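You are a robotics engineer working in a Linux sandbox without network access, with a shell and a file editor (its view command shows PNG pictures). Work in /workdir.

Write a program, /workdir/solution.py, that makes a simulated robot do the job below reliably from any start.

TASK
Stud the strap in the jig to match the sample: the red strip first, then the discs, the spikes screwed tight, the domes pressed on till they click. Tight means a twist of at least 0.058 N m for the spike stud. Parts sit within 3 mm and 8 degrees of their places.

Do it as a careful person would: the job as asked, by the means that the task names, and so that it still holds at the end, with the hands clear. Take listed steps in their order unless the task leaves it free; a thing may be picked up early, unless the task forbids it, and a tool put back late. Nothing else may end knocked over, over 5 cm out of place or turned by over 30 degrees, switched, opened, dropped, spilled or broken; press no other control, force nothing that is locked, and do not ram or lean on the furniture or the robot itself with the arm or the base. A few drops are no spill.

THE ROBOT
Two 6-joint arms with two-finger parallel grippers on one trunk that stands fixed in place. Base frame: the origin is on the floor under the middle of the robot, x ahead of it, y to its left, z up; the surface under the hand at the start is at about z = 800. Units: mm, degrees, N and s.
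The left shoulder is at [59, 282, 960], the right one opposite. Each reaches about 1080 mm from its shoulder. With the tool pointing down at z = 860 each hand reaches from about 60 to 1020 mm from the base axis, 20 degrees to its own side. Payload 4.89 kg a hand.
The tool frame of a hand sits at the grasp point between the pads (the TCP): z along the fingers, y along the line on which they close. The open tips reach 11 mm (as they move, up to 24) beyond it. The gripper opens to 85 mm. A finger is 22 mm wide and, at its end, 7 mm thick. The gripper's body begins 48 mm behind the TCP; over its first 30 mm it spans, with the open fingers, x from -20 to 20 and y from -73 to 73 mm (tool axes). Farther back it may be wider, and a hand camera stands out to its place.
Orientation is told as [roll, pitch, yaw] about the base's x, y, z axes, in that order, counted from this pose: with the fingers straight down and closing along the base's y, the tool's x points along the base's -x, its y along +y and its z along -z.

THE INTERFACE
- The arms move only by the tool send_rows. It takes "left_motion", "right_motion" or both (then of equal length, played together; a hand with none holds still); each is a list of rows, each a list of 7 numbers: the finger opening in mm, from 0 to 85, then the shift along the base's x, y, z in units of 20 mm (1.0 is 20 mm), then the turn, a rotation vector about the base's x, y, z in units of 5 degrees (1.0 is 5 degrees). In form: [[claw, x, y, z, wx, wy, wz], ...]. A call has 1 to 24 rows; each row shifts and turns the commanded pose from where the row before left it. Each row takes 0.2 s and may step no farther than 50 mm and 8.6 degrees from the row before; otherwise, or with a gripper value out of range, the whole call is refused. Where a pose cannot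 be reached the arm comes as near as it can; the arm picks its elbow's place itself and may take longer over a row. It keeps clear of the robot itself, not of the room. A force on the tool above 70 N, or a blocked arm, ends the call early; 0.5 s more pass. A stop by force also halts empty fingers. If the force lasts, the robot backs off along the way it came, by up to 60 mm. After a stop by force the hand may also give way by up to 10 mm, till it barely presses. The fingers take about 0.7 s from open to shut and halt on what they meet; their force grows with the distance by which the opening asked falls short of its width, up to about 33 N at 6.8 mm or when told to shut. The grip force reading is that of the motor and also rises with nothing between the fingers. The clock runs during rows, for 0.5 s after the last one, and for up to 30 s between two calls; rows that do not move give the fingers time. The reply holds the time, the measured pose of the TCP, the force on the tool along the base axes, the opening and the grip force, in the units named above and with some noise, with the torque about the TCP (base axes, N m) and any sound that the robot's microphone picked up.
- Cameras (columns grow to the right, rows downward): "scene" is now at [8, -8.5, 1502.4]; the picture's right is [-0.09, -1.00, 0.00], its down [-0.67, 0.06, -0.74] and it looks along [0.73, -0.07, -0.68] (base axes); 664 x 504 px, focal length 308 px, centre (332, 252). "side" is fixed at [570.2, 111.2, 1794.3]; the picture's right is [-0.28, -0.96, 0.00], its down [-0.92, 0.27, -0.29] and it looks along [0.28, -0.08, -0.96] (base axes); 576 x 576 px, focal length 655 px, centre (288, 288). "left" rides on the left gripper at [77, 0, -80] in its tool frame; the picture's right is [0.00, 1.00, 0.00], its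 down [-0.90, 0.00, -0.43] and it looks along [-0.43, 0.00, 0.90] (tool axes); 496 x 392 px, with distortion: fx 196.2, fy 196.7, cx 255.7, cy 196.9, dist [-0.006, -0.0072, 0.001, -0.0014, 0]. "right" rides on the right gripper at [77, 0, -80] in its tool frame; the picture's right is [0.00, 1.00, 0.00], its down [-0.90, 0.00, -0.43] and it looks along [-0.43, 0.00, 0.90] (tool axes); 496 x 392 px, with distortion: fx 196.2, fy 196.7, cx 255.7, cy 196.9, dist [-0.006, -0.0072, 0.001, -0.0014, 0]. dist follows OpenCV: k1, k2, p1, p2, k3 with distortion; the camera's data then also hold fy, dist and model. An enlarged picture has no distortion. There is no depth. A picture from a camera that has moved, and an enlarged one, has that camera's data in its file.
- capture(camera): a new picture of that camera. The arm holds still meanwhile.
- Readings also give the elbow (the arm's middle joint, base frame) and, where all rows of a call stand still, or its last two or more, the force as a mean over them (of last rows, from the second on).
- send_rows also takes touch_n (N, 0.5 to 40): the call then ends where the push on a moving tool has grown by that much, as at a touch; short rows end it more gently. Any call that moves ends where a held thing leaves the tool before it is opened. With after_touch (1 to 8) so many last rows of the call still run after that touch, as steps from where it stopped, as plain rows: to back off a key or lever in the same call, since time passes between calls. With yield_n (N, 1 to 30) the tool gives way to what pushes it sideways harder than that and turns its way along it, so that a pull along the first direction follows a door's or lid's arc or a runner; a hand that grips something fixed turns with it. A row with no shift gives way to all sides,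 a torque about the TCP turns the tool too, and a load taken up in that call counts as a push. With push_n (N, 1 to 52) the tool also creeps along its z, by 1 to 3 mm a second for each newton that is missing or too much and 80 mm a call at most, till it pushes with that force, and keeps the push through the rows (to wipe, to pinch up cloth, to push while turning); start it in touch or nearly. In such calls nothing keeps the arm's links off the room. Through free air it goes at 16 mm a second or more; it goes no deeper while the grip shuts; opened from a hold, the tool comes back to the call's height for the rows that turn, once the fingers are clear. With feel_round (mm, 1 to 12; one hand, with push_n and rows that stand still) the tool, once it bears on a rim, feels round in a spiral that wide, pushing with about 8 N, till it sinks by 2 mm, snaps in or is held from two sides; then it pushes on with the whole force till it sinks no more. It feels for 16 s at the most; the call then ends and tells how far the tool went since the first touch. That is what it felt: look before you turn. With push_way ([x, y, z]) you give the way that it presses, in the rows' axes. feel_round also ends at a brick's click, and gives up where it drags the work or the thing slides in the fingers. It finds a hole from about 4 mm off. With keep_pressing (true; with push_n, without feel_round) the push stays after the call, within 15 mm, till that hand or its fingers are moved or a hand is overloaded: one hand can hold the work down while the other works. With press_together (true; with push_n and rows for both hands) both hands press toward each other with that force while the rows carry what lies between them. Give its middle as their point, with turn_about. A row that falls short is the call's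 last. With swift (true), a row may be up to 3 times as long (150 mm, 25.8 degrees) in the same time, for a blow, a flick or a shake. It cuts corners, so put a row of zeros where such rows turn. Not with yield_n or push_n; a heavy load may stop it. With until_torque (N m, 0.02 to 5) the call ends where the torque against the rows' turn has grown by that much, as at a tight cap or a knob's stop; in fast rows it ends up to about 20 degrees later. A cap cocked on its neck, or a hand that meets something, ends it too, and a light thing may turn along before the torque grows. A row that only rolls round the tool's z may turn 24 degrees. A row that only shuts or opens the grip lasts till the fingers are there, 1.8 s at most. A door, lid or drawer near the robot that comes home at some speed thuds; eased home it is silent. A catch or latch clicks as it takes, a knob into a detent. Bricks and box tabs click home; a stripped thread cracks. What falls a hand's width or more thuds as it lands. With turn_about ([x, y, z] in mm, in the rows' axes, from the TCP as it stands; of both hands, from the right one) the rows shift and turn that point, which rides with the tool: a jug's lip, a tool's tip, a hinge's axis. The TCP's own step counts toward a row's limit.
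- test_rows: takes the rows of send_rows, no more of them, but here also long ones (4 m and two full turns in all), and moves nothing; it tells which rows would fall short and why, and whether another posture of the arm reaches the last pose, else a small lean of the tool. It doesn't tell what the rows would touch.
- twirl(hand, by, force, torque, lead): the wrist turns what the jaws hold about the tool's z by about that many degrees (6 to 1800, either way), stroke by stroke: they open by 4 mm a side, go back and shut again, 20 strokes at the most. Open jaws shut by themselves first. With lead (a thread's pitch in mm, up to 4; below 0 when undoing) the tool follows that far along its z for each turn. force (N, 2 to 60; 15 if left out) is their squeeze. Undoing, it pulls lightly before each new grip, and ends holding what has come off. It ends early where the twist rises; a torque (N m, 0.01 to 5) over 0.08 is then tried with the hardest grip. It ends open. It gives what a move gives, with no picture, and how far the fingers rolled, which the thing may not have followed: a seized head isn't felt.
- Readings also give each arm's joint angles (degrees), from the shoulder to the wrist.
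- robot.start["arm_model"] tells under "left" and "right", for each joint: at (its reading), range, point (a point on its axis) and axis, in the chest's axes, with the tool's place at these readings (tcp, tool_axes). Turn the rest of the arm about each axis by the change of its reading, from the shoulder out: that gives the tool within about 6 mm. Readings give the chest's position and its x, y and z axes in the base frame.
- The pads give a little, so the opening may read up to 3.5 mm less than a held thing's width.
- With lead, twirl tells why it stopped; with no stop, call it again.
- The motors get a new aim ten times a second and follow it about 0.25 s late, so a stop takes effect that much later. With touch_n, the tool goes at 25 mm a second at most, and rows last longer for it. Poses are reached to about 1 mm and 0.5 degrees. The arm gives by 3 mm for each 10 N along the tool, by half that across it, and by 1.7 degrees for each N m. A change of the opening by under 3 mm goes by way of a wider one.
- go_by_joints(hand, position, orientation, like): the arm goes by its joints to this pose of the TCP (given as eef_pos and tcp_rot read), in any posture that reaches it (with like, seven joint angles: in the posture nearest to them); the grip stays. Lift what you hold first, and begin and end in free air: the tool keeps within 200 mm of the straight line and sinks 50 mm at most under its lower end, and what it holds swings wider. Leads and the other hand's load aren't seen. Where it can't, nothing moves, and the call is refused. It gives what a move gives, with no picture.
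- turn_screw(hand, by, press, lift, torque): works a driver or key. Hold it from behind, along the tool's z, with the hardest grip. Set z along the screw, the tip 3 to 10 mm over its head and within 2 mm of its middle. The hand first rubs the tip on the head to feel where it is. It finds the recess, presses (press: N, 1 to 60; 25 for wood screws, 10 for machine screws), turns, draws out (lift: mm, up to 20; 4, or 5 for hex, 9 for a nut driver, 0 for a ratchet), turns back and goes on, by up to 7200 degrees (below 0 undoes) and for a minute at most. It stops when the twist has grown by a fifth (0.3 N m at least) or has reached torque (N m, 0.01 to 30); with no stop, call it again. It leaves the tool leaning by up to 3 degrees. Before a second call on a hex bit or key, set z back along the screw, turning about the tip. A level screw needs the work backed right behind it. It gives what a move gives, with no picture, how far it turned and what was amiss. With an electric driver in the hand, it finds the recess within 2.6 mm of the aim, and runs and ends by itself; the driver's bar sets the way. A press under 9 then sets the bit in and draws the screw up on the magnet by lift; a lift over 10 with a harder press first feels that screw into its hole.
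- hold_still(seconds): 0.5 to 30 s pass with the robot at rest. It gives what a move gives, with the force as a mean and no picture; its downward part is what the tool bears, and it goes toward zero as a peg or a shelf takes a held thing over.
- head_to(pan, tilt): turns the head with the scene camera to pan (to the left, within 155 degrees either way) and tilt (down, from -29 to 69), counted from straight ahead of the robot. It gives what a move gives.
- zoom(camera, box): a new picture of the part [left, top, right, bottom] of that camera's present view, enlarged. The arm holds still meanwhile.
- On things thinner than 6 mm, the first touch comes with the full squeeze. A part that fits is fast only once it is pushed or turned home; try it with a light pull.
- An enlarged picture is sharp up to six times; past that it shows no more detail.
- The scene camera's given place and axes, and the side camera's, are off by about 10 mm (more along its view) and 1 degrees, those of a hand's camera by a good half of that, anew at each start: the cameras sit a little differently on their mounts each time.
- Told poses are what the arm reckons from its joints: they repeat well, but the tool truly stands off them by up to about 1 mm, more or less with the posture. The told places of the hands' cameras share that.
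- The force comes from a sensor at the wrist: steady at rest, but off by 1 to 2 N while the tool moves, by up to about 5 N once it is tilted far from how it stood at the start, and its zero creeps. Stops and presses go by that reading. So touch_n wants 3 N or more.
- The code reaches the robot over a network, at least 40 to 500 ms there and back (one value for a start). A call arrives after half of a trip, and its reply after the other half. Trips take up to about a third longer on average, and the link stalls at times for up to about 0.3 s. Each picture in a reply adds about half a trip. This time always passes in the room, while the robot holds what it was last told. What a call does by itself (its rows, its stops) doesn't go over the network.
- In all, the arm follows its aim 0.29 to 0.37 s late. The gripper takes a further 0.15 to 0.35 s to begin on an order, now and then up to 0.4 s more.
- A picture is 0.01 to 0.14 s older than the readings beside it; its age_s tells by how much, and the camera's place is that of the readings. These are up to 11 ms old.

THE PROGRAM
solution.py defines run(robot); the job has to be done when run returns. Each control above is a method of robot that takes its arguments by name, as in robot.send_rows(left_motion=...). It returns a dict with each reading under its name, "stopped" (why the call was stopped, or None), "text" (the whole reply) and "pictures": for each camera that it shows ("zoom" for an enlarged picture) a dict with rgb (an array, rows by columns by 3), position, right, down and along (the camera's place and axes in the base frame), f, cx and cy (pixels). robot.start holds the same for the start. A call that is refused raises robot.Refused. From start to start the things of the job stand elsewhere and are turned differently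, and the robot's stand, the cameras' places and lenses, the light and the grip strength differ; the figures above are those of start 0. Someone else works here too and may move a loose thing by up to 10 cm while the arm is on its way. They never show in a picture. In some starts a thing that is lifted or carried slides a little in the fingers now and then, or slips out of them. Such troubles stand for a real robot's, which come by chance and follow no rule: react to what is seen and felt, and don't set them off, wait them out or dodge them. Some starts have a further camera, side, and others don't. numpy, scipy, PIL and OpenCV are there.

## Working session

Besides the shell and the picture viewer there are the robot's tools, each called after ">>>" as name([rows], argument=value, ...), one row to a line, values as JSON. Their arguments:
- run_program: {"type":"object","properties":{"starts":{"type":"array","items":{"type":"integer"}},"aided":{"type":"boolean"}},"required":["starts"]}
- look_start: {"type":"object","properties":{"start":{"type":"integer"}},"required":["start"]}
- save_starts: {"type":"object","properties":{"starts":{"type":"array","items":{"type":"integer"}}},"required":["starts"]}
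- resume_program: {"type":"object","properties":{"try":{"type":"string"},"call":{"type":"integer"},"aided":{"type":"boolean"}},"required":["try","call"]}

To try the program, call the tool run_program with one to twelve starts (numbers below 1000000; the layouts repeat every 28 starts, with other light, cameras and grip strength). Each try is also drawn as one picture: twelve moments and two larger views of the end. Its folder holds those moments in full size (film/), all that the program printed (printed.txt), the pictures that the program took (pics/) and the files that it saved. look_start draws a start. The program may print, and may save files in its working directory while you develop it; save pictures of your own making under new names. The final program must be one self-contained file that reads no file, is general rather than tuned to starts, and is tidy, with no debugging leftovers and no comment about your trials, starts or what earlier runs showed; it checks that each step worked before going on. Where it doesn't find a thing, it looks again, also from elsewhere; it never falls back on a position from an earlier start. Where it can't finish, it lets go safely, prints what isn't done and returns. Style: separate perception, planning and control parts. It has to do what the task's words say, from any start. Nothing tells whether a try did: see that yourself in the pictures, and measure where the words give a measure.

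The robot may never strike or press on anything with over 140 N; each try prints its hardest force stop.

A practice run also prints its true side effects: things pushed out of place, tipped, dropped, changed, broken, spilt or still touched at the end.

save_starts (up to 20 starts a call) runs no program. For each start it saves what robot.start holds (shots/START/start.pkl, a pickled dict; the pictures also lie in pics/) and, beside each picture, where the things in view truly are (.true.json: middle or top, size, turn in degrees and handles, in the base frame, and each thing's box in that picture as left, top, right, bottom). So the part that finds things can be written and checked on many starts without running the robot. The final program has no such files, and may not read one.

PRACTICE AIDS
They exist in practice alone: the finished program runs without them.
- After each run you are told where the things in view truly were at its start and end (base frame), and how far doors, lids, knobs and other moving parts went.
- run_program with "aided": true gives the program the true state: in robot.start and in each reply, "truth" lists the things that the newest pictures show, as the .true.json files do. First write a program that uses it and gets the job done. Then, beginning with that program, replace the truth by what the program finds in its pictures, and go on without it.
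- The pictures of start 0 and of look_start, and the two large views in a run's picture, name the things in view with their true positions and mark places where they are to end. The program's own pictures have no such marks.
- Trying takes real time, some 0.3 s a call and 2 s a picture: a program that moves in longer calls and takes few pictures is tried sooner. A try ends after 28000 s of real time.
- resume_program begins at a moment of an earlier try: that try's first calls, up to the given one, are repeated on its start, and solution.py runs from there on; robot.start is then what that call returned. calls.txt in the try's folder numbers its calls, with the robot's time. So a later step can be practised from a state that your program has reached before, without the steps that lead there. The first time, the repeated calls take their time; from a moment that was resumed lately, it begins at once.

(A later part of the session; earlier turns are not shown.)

```bash
cd /workdir && cat src/e_control.py hooks.py x_short.py dev.py
```

```text
# ---------------------------------------------------------------- control

MAX_ROWS = 24
ROLL_STEP = 23.0
STROKE = 165.0          # the hand screws from minus this to plus this
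SNUG_TWIST = 0.04       # N m
AIMED_TWIST = 0.10      # N m; well over what counts as tight, as the reading is noisy


class Link:
    """The robot, and its latest readings."""

    def __init__(self, robot):
        self.robot = robot
        self.readings = robot.start
        self.heard = ""

    def call(self, control, **arguments):
        try:
            return getattr(self.robot, control)(**arguments)
        except self.robot.Refused as refusal:
            raise Setback(f"{control} was refused: {refusal}") from refusal

    def send(self, side, rows, **options):
        """Play rows on one arm; tells whether they were stopped early."""
        for first in range(0, len(rows), MAX_ROWS):
            motion = [[float(value) for value in row] for row in rows[first:first + MAX_ROWS]]
            self.readings = self.call("send_rows", **{side + "_motion": motion}, **options)
            self.heard += str(self.readings.get("heard") or "")
            if self.readings["stopped"]:
                return True
        return False

    def look_around(self, pan, tilt):
        self.readings = self.call("head_to", pan=pan, tilt=tilt)
        return Picture(self.call("capture", camera="scene")["pictures"]["scene"])


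class Hand:
    """One arm with its gripper and camera."""

    def __init__(self, link, side):
        self.link, self.side = link, side
        self.arm = Arm(link.robot.start, side)
        self.claw = min(self.opening, WIDE_OPEN)
        self.grip = None
        self.height_error = 0.0
        self.view = link.robot.start["pictures"][side]
        self.mount = self.pose.inverse() @ Picture(self.view).camera
        self.mount_error = Pose(np.zeros(3))

    def _read(self, name):
        return np.array(self.link.readings[f"{self.side}_{name}"], float)

    @property
    def pose(self):
        axes = Rotation.from_euler("xyz", self._read("tcp_rot"), degrees=True).as_matrix() @ TOOL_DOWN
        return Pose(self._read("eef_pos") - UP * self.height_error, axes)

    @property
    def opening(self):
        return float(self._read("grip_width"))

    @property
    def holding(self):
        return self.grip is not None and -3.0 < self.opening - self.grip.width < 2.0

    @property
    def held(self):
        """The pose of the part in the hand."""
        return self.pose @ self.grip.pose

    @property
    def twist(self):
        """The torque that resists tightening."""
        return float(-self._read("ft_torque") @ self.pose.z)

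    def _row(self, shift=(0, 0, 0), rotation=(0, 0, 0)):
        return [self.claw, *np.divide(shift, 20.0), *np.divide(rotation, 5.0)]

    def _send(self, rows, **options):
        return self.link.send(self.side, rows, **options)

    def move(self, *corners):
        """Go through free air, pausing at each corner."""
        rows, here = [], self.pose
        for corner in corners:
            for pose in waypoints(self.arm, here, corner):
                rows.append(self._row(pose.origin - here.origin, turn_between(here.axes, pose.axes)))
                here = pose
            rows.append(self._row())
        if self._send(rows):
            raise Setback(f"the {self.side} hand was stopped on its way")
        if np.linalg.norm(self.pose.origin - here.origin) > 8.0:
            raise Setback(f"the {self.side} hand did not arrive")

    def settle(self, goal):
        """Take out what is left of a move's error, in the arm's smallest steps."""
        for _ in range(4):
            shift, rotation = goal.origin - self.pose.origin, turn_between(self.pose.axes, goal.axes)
            if np.abs(shift[:2]).max() <= 0.6 and abs(shift[2]) <= 0.8 and np.abs(rotation).max() <= 0.4:
                return
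            self._send([self._row(np.clip(np.rint(shift), -9, 9), np.clip(np.rint(rotation * 2) / 2, -3, 3)), self._row()])

    def rise(self, distance):
        count = int(np.ceil(abs(distance) / 5.0))
        self._send([self._row(UP * distance / count)] * count)

    def feel(self, distance, step=1.2, force=3.5):
        """Go up, or down for a distance below zero, until something is felt; tells whether it was."""
        count = int(np.ceil(abs(distance) / step))
        return self._send([self._row(UP * distance / count)] * count + [self._row()], touch_n=force)

    def lower_to(self, goal, beyond=0.0):
        """Go down to a pose, the last of the way slowly; tells whether something was felt."""
        near = goal.shifted(UP * 4.0)
        shift, rotation = near.origin - self.pose.origin, turn_between(self.pose.axes, near.axes)
        count = int(np.ceil(np.linalg.norm(shift) / 4.0))
        if shift[2] < -2.0 and self._send([self._row(shift / count, rotation / count)] * count + [self._row()], touch_n=4.0):
            return True
        self.settle(near)
        return self.feel(goal.origin[2] - beyond - self.pose.origin[2])

    def press(self, force):
        self._send([self._row()] * 6, push_n=force, push_way=[0.0, 0.0, -1.0])

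    def tug(self):
        """Pull lightly at what is held; tells whether it is fast."""
        level = self.pose.origin[2]
        self.rise(1.0)
        fast = self.feel(5.0, step=0.8, force=3.0)
        if fast:
            self._send([self._row(UP * (level - self.pose.origin[2]))])
        return fast

    def set_claw(self, opening):
        self.claw = opening
        self._send([self._row()])

    def let_go(self):
        """Open a little and draw the fingers off upward."""
        self.set_claw(min(max(self.opening, self.grip.width if self.grip else 0.0) + RELEASE_ROOM, WIDE_OPEN))
        self.grip = None
        self.rise(10.0)

    def roll(self, degrees, step=ROLL_STEP, rest=0, **options):
        """Turn about the fingers' own axis; tells whether that was stopped early."""
        count = max(int(np.ceil(abs(degrees) / step)), 1)
        return self._send([self._row(rotation=self.pose.z * degrees / count)] * count + [self._row()] * rest, **options)

    def roll_to(self, angle, **options):
        return self.roll(angle - self.arm.roll(self.pose), **options)

    def stroke(self):
        """One turn of the wrist with a light grip; tells whether the spike has become snug."""
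        self.set_claw(SPIKE.width - 4.5)
        return self.roll_to(STROKE, until_torque=SNUG_TWIST)

    def go_back(self, tool):
        """Let the spike go and take the wrist back for the next stroke."""
        self.set_claw(SPIKE.width + RELEASE_ROOM)
        self.roll_to(-STROKE)
        self.settle(self.arm.with_roll(tool, self.arm.roll(self.pose)))

    def mean_twist(self):
        twists = []
        for _ in range(3):
            self._send([self._row()] * 2)
            twists.append(self.twist)
        return float(np.mean(twists))

    def tighten(self):
        """Turn slowly with the hardest grip; gives the twist that was reached."""
        idle = self.mean_twist()
        self.set_claw(0.0)
        twist = self.twist - idle
        for _ in range(4):
            self.roll(66.0, step=3.0, until_torque=max(AIMED_TWIST - twist, 0.03))
            twist = self.mean_twist() - idle
            if not SNUG_TWIST / 2 < twist < AIMED_TWIST - 0.015:
                break
        return twist

    def look(self, point, width):
        """An enlarged picture of about that width around a point."""
        x, y, depth = (self.pose @ self.mount @ self.mount_error).to_local(point)
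        size, focal = np.array(self.view["rgb"].shape[1::-1]), self.view["f"]
        half = (size / 2 - 1) * np.clip(focal * width / max(depth, 1.0) / size[0], 1 / 6, 1.0)
        centre = np.array([self.view["cx"], self.view["cy"]]) + np.array([x, y]) * focal / max(depth, 1.0)
        centre = np.clip(centre, half, size - half)
        reply = self.link.call("zoom", camera=self.side, box=[float(edge) for edge in (*(centre - half), *(centre + half))])
        return Picture(reply["pictures"]["zoom"], self.mount_error, self.height_error)

    def look_at_load(self, expected):
        """The held part as the camera shows it, in the tool frame."""
        shape = self.grip.shape
        picture = self.look(self.pose.to_world(shape.middle(self.grip.pose)), 200 if shape is STRIP else 50)
        picture.camera = self.pose.inverse() @ picture.camera
        return find_in_hand(shape, expected, picture)




# ================================================================ development only
import time as _time, traceback as _tb, pickle as _pk
np.set_printoptions(precision=2, suppress=True, linewidth=200)
_T0 = _time.time()
class _Spy:
    def __init__(s, r):
        s._r = r; s.start = r.start; s.Refused = r.Refused; s.truth = {}; s.last_truth = []; s.t = 0; s.npic = 0; s.calls = 0
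    def __getattr__(s, n):
        f = getattr(s._r, n)
        def g(**k):
            r = f(**k); s.calls += 1
            if 't' in r: s.t = r['t']
            if r.get('pictures'):
                s.npic += 1
                T = r.get('truth') or []; s.last_truth = T if isinstance(T, list) else T['things']
            st = r.get('stopped') or ''
            if (st and 'changed by as much' not in st and 'torque grew' not in st) or r.get('heard'):
                _log('      !', st[:200], r.get('heard') or '')
            return r
        return g
_SPY = None; _JOB = None; _REC = []
def _log(*a): print('[%4.0f|%4.0f|c%d]' % (_SPY.t, _time.time() - _T0, _SPY.calls), *a, flush=True)
def _truth(name, near, r=30):
    L = [t for t in _SPY.last_truth if name in t['name'] and 'board' not in t['name'] and gap(t['centre'], near) < r]
    return min(L, key=lambda t: gap(t['centre'], near), default=None)
_NAME = {'spike': 'spike stud', 'dome': 'dome stud', 'disc': 'concho', 'strip': 'red leather'}
def _cmp(p):
    if p is None: return 'None'
    t = _truth(_NAME[p.shape.name], p.middle)
    s = '%s%s %.2f at %s tilt %.0f' % (p.shape.name, ' ' + p.colour if p.colour else '', p.score, _JOB.board.to_local(p.middle).round(1), p.pose.tilt)
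    return s + (' err %s true tilt %s' % ((p.middle - t['centre']).round(1), t.get('tilt')) if t else ' NO TRUTH')
def _hs(h): return 'g%.1f/%.0f F%s' % (h.opening, h._read('grip_force'), h._read('force'))
def _wrap(cls, name, before=None, after=None):
    f = getattr(cls, name)
    def g(self, *a, **k):
        if before: before(self, *a, **k)
        r = f(self, *a, **k)
        if after: after(self, r, *a, **k)
        return r
    setattr(cls, name, g)
def _rec(kind, pics, **k):
    _REC.append(dict(kind=kind, board=(_JOB.board.origin, _JOB.board.axes), truth=_SPY.last_truth, pics=[(p.index, p.camera.origin, p.camera.axes, p.focal, p.centre) for p in pics], **k))
    _pk.dump(_REC, open('rec.pkl', 'wb'))
def _pose(p): return p.origin, p.axes
_wrap(Hand, 'look', after=lambda s, r, *a: setattr(r, 'index', _SPY.npic))
_wrap(Scout, 'views', after=lambda s, r, targets, width, *a, **k: _rec('views', r, targets=np.array(targets), width=width, caller=_tb.extract_stack()[-3].name))
_wrap(Scout, 'calibrate_camera', after=lambda s, r, a: _log('cal', s.hand.side, s.hand.mount_error.origin, turn_between(np.eye(3), s.hand.mount_error.axes), 'board', s.board.origin))
_wrap(Scout, 'read_sample', after=lambda s, r, a: _log('sample', s.board.origin, [(w[0].colour, w[-1].shape.name, round(w[-1].score, 2)) for w in s.wanted]))
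_wrap(Scout, 'locate_row', after=lambda s, r: _log('row', s.hand.side, r.origin, '%.2f' % bearing(r.axes[:, 0])))
_wrap(Scout, 'feel_board', after=lambda s, r, a: _log('felt', s.hand.side, s.board.origin, 'herr %.2f' % s.hand.height_error, s.hand.mount_error.origin))
_wrap(Scout, 'look_closely', after=lambda s, r, p: _log('  close', s.hand.side, 'guess %s %.2f t%.0f %s ->' % (p.shape.name, p.score, p.pose.tilt, s.board.to_local(p.middle)[:2].round()), _cmp(r)))
_wrap(Scout, 'search', before=lambda s, sh, around, most: _log('search', [x.name for x in sh], s.board.to_local(around).round(), most))
_wrap(Scout, 'shift_board', before=lambda s, o: _log('  post shift', o[:2], 'strap', (_truth('waist strap', s.board.origin, 50) or {}).get('centre'), 'board', (s.board.origin + o)[:2]))
def _mv(s, part, pick): _log('take', s.hand.side, part.shape.name, 'lean %.0f head %.0f x %.1f hold %.1f' % (np.degrees(np.arcsin(-pick.tool.axes[2, 0])), bearing(-pick.tool.axes[:, 0]), pick.grip.pose.origin[0], pick.grip.hold))
_wrap(Job, 'take', before=_mv, after=lambda s, r, *a: _log('  taken', _hs(s.hand), s.hand.grip.pose.origin))
def _load(s, r, exp):
    g = s.grip.pose; t = _truth(_NAME[r.shape.name], r.shape.middle(s.held))
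    _log('  load %.2f' % r.score, 'd', r.middle - r.shape.middle(g), turn_between(g.axes, r.pose.axes).round(1), 'true', t and ((np.array(t['centre']) - r.shape.middle(s.held)).round(1), t.get('tilt'), t.get('yaw')), _hs(s))
_wrap(Hand, 'look_at_load', after=_load)
_wrap(Job, 'put_down', before=lambda s, m: _log('put down', s.board.to_local(m.spot)[:2], 'head %.0f tilt %.0f fall %.1f' % (m.heading, m.tilt, s.hand.grip.fall(m.tilt))))
_wrap(Job, 'make_fast', before=lambda s, seat, tool: _log('  down at', s.board.to_local(seat.pose.origin)[0].round(), 'off', s.hand.pose.origin - tool.origin, turn_between(tool.axes, s.hand.pose.axes).round(1), 'lean %.1f' % (180 - tool.tilt), _hs(s.hand)), after=lambda s, r, *a: _log('  fast', r))
_wrap(Hand, 'tug', after=lambda s, r: _log('  tug', r, _hs(s)))
_wrap(Hand, 'stroke', after=lambda s, r: _log('  stroke', r, 'roll %.0f twist %.2f' % (s.arm.roll(s.pose), s.twist), s.pose.origin, _hs(s)))
_wrap(Hand, 'tighten', after=lambda s, r: _log('  tighten %.3f' % r, 'roll %.0f' % s.arm.roll(s.pose), _hs(s)))
_fn = find_near
def find_near(shape, pose, pictures, *a, **k):
    r = _fn(shape, pose, pictures, *a, **k); who = _tb.extract_stack()[-2].name
    if who == 'inspect': _log('  inspect', _cmp(r), 'off', r.pose.origin - pose.origin, 'tilt %.1f' % r.pose.tilt)
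    elif who in ('locate_row', 'locate_post', 'read_sample'): _log('  ', who, '%.2f' % r.score, r.pose.origin - pose.origin)
    return r
_run = run
_init = Job.__init__
def _ini(s, r):
    global _JOB
    _init(s, r); _JOB = s
Job.__init__ = _ini
def run(robot):
    global _SPY, _T0
    _T0 = _time.time(); _SPY = _Spy(robot)
    try: _run(_SPY)
    except Exception: print(_tb.format_exc())
    _log('end', _SPY.npic, 'pictures')
_ma = Job.mount_all
def _m(s, shape):
    if shape is SPIKE: raise Setback('enough')
    _ma(s, shape)
Job.mount_all = _m
import glob,pickle,time,sys
def source(): return ''.join(open(f).read() for f in sorted(glob.glob('/workdir/src/*.py')))
exec(compile(source(),'src','exec'))
np.set_printoptions(precision=2,suppress=True,linewidth=220)
def tthings(r,name):
    T=r['truth'];T=T if isinstance(T,list) else T['things']
    return [t for t in T if name in t['name']]
def load(s):
    D=pickle.load(open(f'/workdir/data/{s}.pkl','rb'))
    def pic(p):
        x=D['fix'][p['side']];p=dict(p);p['cx']+=.5;p['cy']+=.5
        q=Picture(p,Pose(x[:3],turn_by(x[3:])));q.d=p;return q
    D['pics']=lambda t:[pic(p) for p in D['shots'] if t in p['tag']]
    c=np.array(tthings(D['start'],'red leather')[0]['centre']);d=np.mean([x['centre'] for x in tthings(D['start'],'concho')],0)
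    e=np.array([0,np.sign(d[1]-c[1]),0.]);n=np.cross(UP,e);o=c-80*n;o[2]=809
    D['board']=Pose(o,np.column_stack([e,n,UP]))
    return D
def draw(pic,items,crop=None,size=240,gamma=.7):
    im=(255*(pic.rgb/255.)**gamma).astype(np.uint8)
    if crop is not None:
        c=pic.project(crop[0]);h=crop[1]*pic.scale(crop[0]);k=size/(2*h);M=np.array([[k,0,size/2-k*c[0]],[0,k,size/2-k*c[1]]])
        im=cv2.warpAffine(im,M,(size,size),flags=cv2.INTER_CUBIC)
    else: M=np.eye(3)[:2]
    for sh,po in items:
        for u in pic.project(outline(sh,po,pic,1.5)[0]):
            u=M@[*u,1];cv2.circle(im,(int(u[0]*16),int(u[1]*16)),10,(0,255,0),-1,cv2.LINE_AA,4)
    return im
def sheet(ims,cols,out='/workdir/v/a.png'):
    ims=list(ims);h=max(i.shape[0] for i in ims);w=max(i.shape[1] for i in ims)
    ims=[cv2.copyMakeBorder(i,0,h-i.shape[0],0,w-i.shape[1],0) for i in ims]
    ims+=[np.zeros_like(ims[0])]*(-len(ims)%cols)
    cv2.imwrite(out,np.vstack([np.hstack(ims[i:i+cols]) for i in range(0,len(ims),cols)])[...,::-1])
```

```bash
cd /workdir && cat src/f_job.py
```

```text
# ---------------------------------------------------------------- the job

CLEAR_SIGHT = 0.2       # the least agreement of a part that is seen from close by
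FAINT_SIGHT = 0.17      # and of one that is worth a closer look
TILE = 114.0
PARK_HEIGHT = 280.0
MOST_TRIES = 12         # for each part


class Scout:
    """Moves the hands' cameras about, and keeps what is known of the workplace."""

    def __init__(self, robot):
        self.link = Link(robot)
        self.hands = [Hand(self.link, side) for side in ("left", "right")]
        self.arms = [hand.arm for hand in self.hands]
        self.hand = None    # the one over the board; the other is parked
        self.board = None
        self.felt_board = False
        self.sample, self.posts, self.seats, self.loose = [], [], [], []

    # -- what stands where

    def standing(self):
        return self.sample + self.posts + [seat for seat in self.seats if seat.filled] + self.loose

    def open_seats(self, shape, colour=None):
        return [seat for seat in self.seats if seat.shape is shape and not seat.filled and colour in (None, seat.colour)]

    def missing(self, shapes):
        return any(len(self.open_seats(shape)) > sum(part.shape is shape for part in self.loose) for shape in shapes)

    def ground(self):
        """The heights of whatever a loose part may lie on."""
        return Terrain(self.board, [seat for seat in self.seats if seat.filled and seat.shape not in STUDS]).height

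    # -- getting about

    def park(self, hand):
        outside = np.sign(hand.arm.base[1])
        place = flat(hand.arm.base) + 470 * direction(25 * outside) + UP * (TABLE_HEIGHT + PARK_HEIGHT)
        climb = max(place[2] - 100 - hand.pose.origin[2], 0.0)
        hand.move(hand.pose.shifted(UP * climb), Pose(place, tool_axes(25 * outside)))

    def use(self, arm):
        hand = self.hands[self.arms.index(arm)]
        if self.hand not in (None, hand):
            self.park(self.hand)
        self.hand = hand
        return hand

    def use_handiest(self, point):
        """Work on with the hand that gets to a point most easily."""
        def ease(hand):
            reach = min(hand.arm.slack(Pose(point + UP * 60, TOOL_DOWN)), 0.0)
            return reach - abs(point[1] - hand.arm.base[1]) / 4 + 60 * (hand is self.hand)
        return self.use(max(self.hands, key=ease).arm)

    def _bulk(self):
        """The opening and the load with which the hand needs room."""
        grip = self.hand.grip
        return (grip.width, grip.surface) if grip else (max(self.hand.claw, self.hand.opening), None)

    def travel(self, goal):
        terrain = Terrain(self.board, self.standing(), margin=8)
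        self.hand.move(*route(self.hand.arm, terrain, self.hand.pose, goal, *self._bulk()))

    def open_wide(self):
        """Open the empty fingers, once they are above everything near."""
        hand = self.hand
        if hand.grip is None and hand.claw < WIDE_OPEN:
            lack = 4.0 - Terrain(self.board, self.standing(), margin=30).clearance(hand.pose, hand.claw)
            if lack > 0:
                hand.move(hand.pose.shifted(UP * lack))
            hand.claw = WIDE_OPEN

    def views(self, targets, width, height, rolls=(-50.0, 0.0, 50.0)):
        """Pictures of some points from several sides, as the hand rolls above them."""
        hand, centre = self.hand, np.mean(targets, axis=0)
        tool = hand.arm.stretched(Pose(centre + UP * height, tool_axes(hand.arm.outward(centre))), pivot=height)
        if tool is None:
            raise Setback("a place is too far away to look at")
        self.open_wide()
        rolls = sorted(rolls, reverse=hand.arm.roll(hand.pose) > 0)
        terrain = Terrain(self.board, self.standing(), margin=8)
        lift = max(7.0 - terrain.clearance(hand.arm.with_roll(tool, roll), *self._bulk())
                   for roll in np.linspace(rolls[0], rolls[-1], 7))
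        self.travel(hand.arm.with_roll(tool, rolls[0]).shifted(UP * max(lift, 0.0)))
        pictures = []
        for roll in rolls:
            if pictures and hand.roll_to(roll, rest=1):
                raise Setback("the hand was stopped while it looked")
            pictures += [hand.look(target, width) for target in targets]
        return pictures

    # -- getting to know the workplace

    def prepare(self):
        for hand in self.hands:
            self.park(hand)
        self.find_board()
        for hand in sorted(self.hands, key=lambda hand: gap(hand.arm.base, self.board.to_world(DISC_RESTS[0]))):
            self.use(hand.arm)
            persist(self.calibrate_camera)
            if not self.seats:
                persist(self.read_sample)
            persist(self.feel_board)
            if not self.loose:
                self.search((DISC,), self.board.to_world(np.mean(DISC_RESTS, axis=0)), 1)
        self.search(STUDS, self.board.to_world(STUD_AREA), 9)

    def find_board(self):
        for pan, tilt in ((0, 43), (25, 43), (-25, 43), (0, 55)):
            centre = np.array([700.0, 0.0, TABLE_HEIGHT + BOARD_THICKNESS])
            pose, score = match_plan(BOARD_PLAN, self.link.look_around(pan, tilt), centre, 400, 8, np.arange(0, 360, 6))
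            if score > 0.45:
                self.board = pose
                return
        raise Setback("the board is nowhere to be seen")

    def calibrate_camera(self, attempt):
        """Watch marks on the table at the board's edge from all sides."""
        hand = self.hand
        along = 90 - 50 * attempt
        centre = min(self.board.to_world(box((-along, along), (-115, 115), [-4.0])), key=lambda p: gap(p, hand.arm.base))
        pictures = []
        self.open_wide()
        for aside, slant, lean, distance in ((0, 10, 0, 200), (-70, 20, 0, 190), (-45, 45, 25, 220), (0, 45, 25, 220),
                                             (45, 45, 25, 220), (70, 20, 0, 190), (0, 0, -15, 190)):
            heading = hand.arm.outward(centre) + aside
            axes = tool_axes(heading, lean)
            self.travel(Pose(centre - distance * direction(heading, 180 - slant) - axes @ hand.mount.origin, axes))
            pictures.append(hand.look(centre, 220))
        hand.mount_error, table = calibrate(pictures, centre)
        if not self.felt_board:
            self.board = self.board.shifted(UP * (table + BOARD_THICKNESS - self.board.origin[2]))

    def overview(self, attempt):
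        """One picture of the whole jig."""
        return self.views([self.board.origin], 900, 170 + 25 * attempt, rolls=(25.0 * attempt * (-1) ** attempt,))[0]

    def read_sample(self, attempt):
        """See what belongs on each post."""
        yaws = bearing(self.board.axes[:, 0]) + np.arange(-6, 7)
        self.board = match_plan(BOARD_PLAN, self.overview(attempt), self.board.origin + UP * 4, 60, 3, yaws)[0].shifted(-UP * 4)
        pictures = self.views(self.board.to_world(SAMPLE + np.outer([-80, 0, 80], X_AXIS) + UP * 15), 125, 85, (-35.0, 35.0))
        strip = find_near(STRIP, self.board @ Pose(SAMPLE + UP * STRAP_TOP), pictures, 9, (3, 3, 2, 0.5, 0.5, 1), (-1, 0, 1))
        rows = [read_post(strip.pose @ Pose(X_AXIS * offset + UP * STRIP.height), pictures) for offset in POST_OFFSETS]
        if strip.score < 0.1 or any(row[-1].score < 0.15 for row in rows):
            raise Setback("the sample could not be made out")
        self.board = Pose(flat(strip.pose.to_world(-flat(SAMPLE))) + UP * self.board.origin[2], upright(bearing(strip.pose.axes[:, 0])))
        self.sample = sum(rows, [])
        self.wanted = rows
        self.lay_out_seats()

    def lay_out_seats(self):
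        """Put posts and seats where the board now is known to be."""
        strap = self.board @ Pose(UP * STRAP_TOP)
        self.posts, self.seats = [], [Seat(STRIP, strap, stub=POST_TOP[SPIKE] - STRAP_TOP)]
        for offset, row in zip(POST_OFFSETS, self.wanted):
            stub, level = POST_TOP[row[-1].shape] - STRAP_TOP, STRIP.height
            self.posts.append(Part(posts([stub]), strap @ Pose(X_AXIS * offset)))
            for part in row:
                self.seats.append(Seat(part.shape, strap @ Pose(X_AXIS * offset + UP * level), colour=part.colour, stub=stub - level))
                level += part.shape.height

    def locate_row(self):
        """The pose of the strap's face, by its bare posts."""
        row = posts([post.shape.height for post in self.posts], POST_OFFSETS)
        strap = self.board @ Pose(UP * STRAP_TOP)
        pictures = self.views(strap.to_world([[-68, 0, 6], [68, 0, 6]]), 120, 70, (-45.0, 0.0, 45.0))
        seen = find_near(row, strap, pictures, 7, (2, 2, 3, 0.05, 0.3, 1), (-1.4, -0.7, 0, 0.7, 1.4), (-2, 0, 2))
        if seen.score < CLEAR_SIGHT:
            raise Setback("the posts could not be made out")
        return Pose(seen.pose.origin, upright(bearing(seen.pose.axes[:, 0])))

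    def feel_board(self, attempt):
        """Touch the strap between two posts, and make the hand and its camera agree on its height."""
        hand, strap = self.hand, self.locate_row()
        self.board = Pose(flat(strap.origin) + UP * self.board.origin[2], strap.axes)
        self.lay_out_seats()
        spot = min(strap.to_world(np.outer([-1.5, 1.5], X_AXIS) * PITCH), key=lambda p: gap(p, hand.arm.base))
        across = min(bearing(strap.axes[:, 1]) + np.array([0, 180]), key=lambda h: -direction(h) @ flat(spot - hand.arm.base))
        tool = hand.arm.stretched(Pose(spot + UP * (fingertip(0.0) + 2), tool_axes(across)))
        hand.claw = 0.0
        self.travel(tool.shifted(UP * 22))
        touched = hand.lower_to(tool, beyond=7.0)
        felt = lowest_corner(hand.pose, 0.0)
        hand.rise(20.0)
        if not touched or abs(felt - strap.origin[2]) > 5.0:
            raise Setback("the strap was not felt where it was seen")
        hand.mount_error = hand.mount_error @ Pose(hand.mount.axes.T @ UP * (strap.origin[2] - felt))
        if self.felt_board:
            hand.height_error += felt - STRAP_TOP - self.board.origin[2]
        else:
            self.board, self.felt_board = Pose(flat(strap.origin) + UP * (felt - STRAP_TOP), strap.axes), True
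            self.lay_out_seats()

    # -- finding loose parts

    def search(self, shapes, around, most):
        """Look for what is missing, in ever wider circles."""
        if STRIP in shapes:
            return self.search_strip(most)
        places = self.board.to_local(around) * [1, 1, 0] + grid(4 * TILE, TILE)
        places = self.board.to_world(places[(np.abs(places[:, :2] - (-90, 0)) < (430, 280)).all(1)])
        for tile in sorted(places, key=lambda place: gap(place, around))[:most]:
            if not self.missing(shapes):
                return
            self.use_handiest(tile)
            try:
                pictures = self.views([tile + UP * 5], 175, 130)
            except Setback:
                continue
            for seen in search_parts(shapes, pictures, tile, TILE / 2 + 3, self.ground(), 10):
                if seen.score > FAINT_SIGHT and self.is_new(seen) and self.missing(shapes):
                    self.note(seen)

    def search_strip(self, attempts):
        def on_sample(places):
            return (np.abs(self.board.to_local(places) - SAMPLE)[..., :2] < (135, 24)).all(-1)

        self.use_handiest(self.board.origin)
        for attempt in range(min(attempts, 3)):
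            centre = self.board.origin + UP * REST_HEIGHT
            pose, score = match_plan(STRIP_PLAN, self.overview(attempt), centre, 220, 4, np.arange(0, 180, 2), on_sample)
            self.loose.append(Part(STRIP, pose, score))
            return

    def is_new(self, seen):
        alike = STUDS if seen.shape in STUDS else (seen.shape,)
        return all(gap(seen.middle, known.middle) > 11 for known in self.standing() if known.shape in alike)

    def note(self, guess):
        """Look closely at where a part seems to be, and keep it in mind if it is there."""
        self.loose.append(guess)
        try:
            seen = self.look_closely(guess)
        finally:
            self.loose.remove(guess)
        if seen and self.is_new(seen):
            self.loose.append(seen)
            return seen
        return None

    def look_closely(self, part):
        """The part as it shows from close by, or None."""
        if part.shape is STRIP:
            pictures = self.views(part.pose.to_world([[-62, 0, 3], [62, 0, 3]]), 150, 80, (-45.0, 0.0, 45.0))
            seen = find_near(STRIP, part.pose, pictures, 9, (3, 3, 3, 2, 2, 2), np.arange(-2, 2.1, 0.5), (-8, -4, 0, 4))
            return seen if seen.score > CLEAR_SIGHT else None
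        pictures, ground = self.views([part.middle], 60, 55), self.ground()
        sightings = search_parts(STUDS if part.shape in STUDS else (DISC,), pictures, part.middle, 12, ground, 2)
        sightings = [seen for seen in sightings if seen.score > CLEAR_SIGHT]
        if not sightings:
            return None
        seen = min(sightings, key=lambda seen: gap(seen.middle, part.middle) - 30 * seen.score)
        afloat = seen.shape.lowest(seen.pose) - ground(seen.middle)
        if abs(afloat) < 3.0:
            seen.pose = seen.pose.shifted(UP * (np.clip(afloat, 0.0, 1.0) - afloat))
        if seen.shape is DISC:
            seen.colour = disc_colour(seen.pose, pictures)
        return seen

    def locate_post(self, seat):
        """Move a seat to where its post is now seen."""
        pictures = self.views([seat.pose.origin + UP * seat.stub / 2], 55, seat.stub / 2 + 50)
        seen = find_near(posts([seat.stub]), seat.pose, pictures, 5, (1.5, 1.5, 1.5, 0.01, 0.01, 0.01))
        if seen.score < CLEAR_SIGHT:
            raise Setback("a post could not be made out")
        self.shift_board(flat(seen.pose.origin - seat.pose.origin))

    def shift_board(self, offset):
        self.board = self.board.shifted(offset)
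        for part in self.sample + self.posts + self.seats:
            part.pose = part.pose.shifted(offset)


def persist(step, attempts=3):
    """Do a step, and again in another way if it does not work out."""
    for attempt in range(attempts):
        try:
            return step(attempt)
        except Setback as setback:
            print(f"setback: {setback}")
            if attempt == attempts - 1:
                raise


class Job(Scout):
    """Mounts the parts in their order."""

    def __init__(self, robot):
        super().__init__(robot)
        self.lost_at = None
        self.as_taken = None

    def mount_all(self, shape):
        for attempt in range(MOST_TRIES * len(self.open_seats(shape))):
            if not self.open_seats(shape):
                return
            try:
                self.advance(shape, attempt)
            except Setback as setback:
                print(f"setback: {setback}")
                self.recover()
        if self.open_seats(shape):
            raise Setback(f"too many tries at the {shape.name}s")

    def advance(self, shape, attempt):
        """Bring one part to its seat, or a step nearer to it."""
        if self.missing((shape,)):
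            around = self.board.to_world(STUD_AREA) if self.lost_at is None else self.lost_at
            self.search(STUDS if shape in STUDS else (shape,), around, 9 + 4 * attempt)
        part, move = self.choose([part for part in self.loose if part.shape is shape], self.arms)
        hand = self.use(move.pick.arm)
        if shape is STRIP:
            strap = self.locate_row()
            self.board = Pose(flat(strap.origin) + UP * self.board.origin[2], strap.axes)
            self.lay_out_seats()
        self.loose.remove(part)
        self.lost_at = part.middle
        part = self.note(part)
        if part is None or part.shape is not shape:
            raise Setback(f"a {shape.name} is no longer where it was")
        part, move = self.choose([part], self.arms)
        if move.pick.arm is not hand.arm:
            return
        self.take(part, move.pick)
        if move.seat:
            self.fit(move)
        else:
            self.put_down(move)

    def choose(self, parts, arms):
        """The part that is best moved next, and its move."""
        planners = [Planner(arms, self.board, part, [other for other in self.standing() if other is not part]) for part in parts]
        for plan in (Planner.direct_move, Planner.preparing_move):
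            options = [(planner.part, plan(planner, self.open_seats(planner.part.shape, planner.part.colour)))
                       for planner in planners if self.open_seats(planner.part.shape, planner.part.colour)]
            options = [(part, move) for part, move in options if move]
            if options:
                return min(options, key=lambda option: option[1].cost + 0.7 * (option[1].pick.arm is not self.hand.arm))
        raise Setback("there is no part that a hand can get at")

    def take(self, part, pick):
        hand = self.hand
        hand.claw = pick.grip.width + APPROACH_ROOM
        self.travel(pick.tool.shifted(UP * (part.hull[:, 2].max() + 7 - lowest_corner(pick.tool, hand.claw))))
        if hand.lower_to(pick.tool) and hand.pose.origin[2] > pick.tool.origin[2] + 2.0:
            raise Setback(f"the fingers met something above the {part.shape.name}")
        hand.settle(Pose(flat(pick.tool.origin) + UP * hand.pose.origin[2], pick.tool.axes))
        hand.grip = Grip.closing_on(part, hand.pose)
        hand.set_claw(0.0)
        if not hand.holding:
            raise Setback(f"the fingers did not close on the {part.shape.name}")
        self.loose.remove(part)
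        self.as_taken = hand.look_at_load(hand.grip.pose)
        if part.shape is STRIP:
            hand.grip = hand.grip.aligned_with(self.as_taken.pose)
        if hand.feel(8.0, step=2.0, force=6.0):
            self.loose.append(part)
            hand.let_go()
            raise Setback(f"the {part.shape.name} did not come up")

    def check_load(self):
        """Make sure that the part sits between the pads as it did when it was taken."""
        hand, before = self.hand, self.as_taken
        if not hand.holding:
            raise Setback(f"the {before.shape.name} slipped out")
        now = hand.look_at_load(before.pose)
        if np.linalg.norm(now.middle - before.middle) > 0.9 or angle_between(now.pose.z, before.pose.z) > 5.0:
            raise Setback(f"the {before.shape.name} slid in the fingers")

    def put_down(self, move):
        hand, grip = self.hand, self.hand.grip
        tool = grip.tool_on(move.spot, move.heading, move.tilt)
        self.travel(tool.shifted(UP * 12))
        hand.lower_to(tool, beyond=6.0)
        part = Part(grip.shape, grip.shape.resting(move.spot, upright(move.heading, -move.tilt * (abs(move.tilt) > 30))))
        hand.let_go()
        self.loose.append(part)

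    def fit(self, move):
        """Put the held part over its post and make it fast."""
        hand, seat = self.hand, move.seat
        grip, shape = hand.grip, seat.shape
        for _ in range(3):
            if shape is not STRIP:
                self.locate_post(seat)
            tool = self.tool_at(seat, move.heading)
            self.travel(tool.shifted(UP * (seat.stub + 4.0)))
            self.check_load()
            hand.settle(tool.shifted(UP * (seat.stub + 3.0)))
            hand.feel(tool.origin[2] - 2.0 - hand.pose.origin[2])
            if self.make_fast(seat, tool):
                break
            hand.rise(seat.stub + 4.0 - (hand.pose.origin[2] - tool.origin[2]))
        else:
            raise Setback(f"the {shape.name} would not go on its post")
        hand.let_go()
        seat.filled = True
        self.inspect(seat)

    def tool_at(self, seat, heading):
        """The tool pose at which the held part is home on its seat."""
        hand, foot = self.hand, seat.pose.origin
        if seat.shape is SPIKE:
            axes = hand.arm.with_roll(screwing_pose(hand.arm, foot), -STROKE).axes
            return Pose(foot - axes @ hand.grip.pose.origin, axes)
        if seat.shape is STRIP:
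            heading = bearing(seat.pose.axes[:, 0] * np.sign(direction(heading) @ seat.pose.axes[:, 0]))
        return hand.grip.tool_for(foot, heading)

    def make_fast(self, seat, tool):
        """Tells whether the part has gone over its post and, if it is a stud, is now fast on it."""
        hand = self.hand
        proud = hand.pose.origin[2] - tool.origin[2]
        if seat.shape is SPIKE:
            return self.screw(seat, tool)
        if seat.shape is DOME:
            return proud < seat.stub - 1.8 and self.click()
        return proud < max(hand.grip.fall(), 0.0) + 2.0

    def click(self):
        for force in (12.0, 20.0):
            self.hand.press(force)
            if self.hand.tug():
                return True
        return False

    def screw(self, seat, tool):
        hand = self.hand
        hand.rise(-0.7)
        hand.stroke()
        if not hand.tug():
            hand.set_claw(0.0)
            return False
        axis = Pose(seat.pose.origin - tool.z * hand.grip.pose.origin[2], tool.axes)
        travel = seat.stub - THREAD_ENTRY
        turns = travel / THREAD_PITCH
        snug = False
        for stroke in range(1, int(2.5 * turns)):
            hand.go_back(axis.shifted(UP * max(travel - THREAD_PITCH * stroke, 0.5)))
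            if snug or stroke > turns + 2:
                if hand.tighten() > TIGHT_TWIST + 0.015:
                    return True
                snug = False
            else:
                snug = hand.stroke()
        hand.let_go()
        seat.filled = True
        raise Setback("a spike does not get tight")

    def inspect(self, seat):
        """Look whether a part sits on its seat."""
        shape = seat.shape
        if shape is STRIP:
            pictures = self.views(seat.pose.to_world([[-62, 0, 3], [62, 0, 3]]), 150, 80, (-40.0, 40.0))
        else:
            pictures = self.views([seat.middle], 60, 55, (-40.0, 40.0))
        seen = find_near(shape, seat.pose, pictures, 4, (2, 2, 3, 4, 4, 2), heights=(0, 2, 4))
        if seen.score < CLEAR_SIGHT or not sits_on(seen, seat):
            seat.filled = False
            self.lost_at = seat.middle
            if seen.score > CLEAR_SIGHT:
                seen.colour = seat.colour
                self.loose.append(seen)
            raise Setback(f"the {shape.name} does not sit on its seat")

    def recover(self):
        """Free the hand after a setback."""
        hand = self.hand
        if hand.holding:
            hand.feel(10.0, step=2.5, force=6.0)
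            self.put_down(self.way_back())
        else:
            self.lost_at = hand.pose.to_world(UP * 24)
            hand.let_go()

    def way_back(self):
        """A move that puts the held part down somewhere."""
        hand = self.hand
        pick = Pick(hand.arm, hand.pose, hand.grip, 0.0)
        planner = Planner([hand.arm], self.board, Part(hand.grip.shape, hand.held), self.standing())
        if hand.grip.shape is STRIP:
            along = bearing(self.board.axes[:, 0] * np.sign(hand.held.axes[:, 0] @ self.board.axes[:, 0]))
            return Move(pick, along, 0.0, spot=self.board.to_world(STRIP_REST))
        tilt = 0.0 if hand.grip.pose.tilt > 135 else 88.0 * np.sign(hand.held.axes[2, 0])
        for spot in planner.free_spots:
            move = planner.setting_down(pick, spot, tilt=tilt)
            if move:
                return move
        raise Setback(f"there is no room to put the {hand.grip.shape.name} down")


def sits_on(part, seat):
    offset = part.pose.origin - seat.pose.origin
    return np.hypot(*offset[:2]) < 3.0 and abs(offset[2]) < 1.8 and part.pose.tilt < (1.0 if part.shape is STRIP else 7.0)


def run(robot):
    job = Job(robot)
    try:
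        job.prepare()
        for shape in (STRIP, DISC, SPIKE, DOME):
            job.mount_all(shape)
        print("the strap is studded like the sample")
    except Setback as setback:
        print(f"gave up: {setback}")
        print("not done:", ", ".join(seat.shape.name for seat in job.seats if not seat.filled) or "anything")
    if job.hand:
        job.park(job.hand)
```

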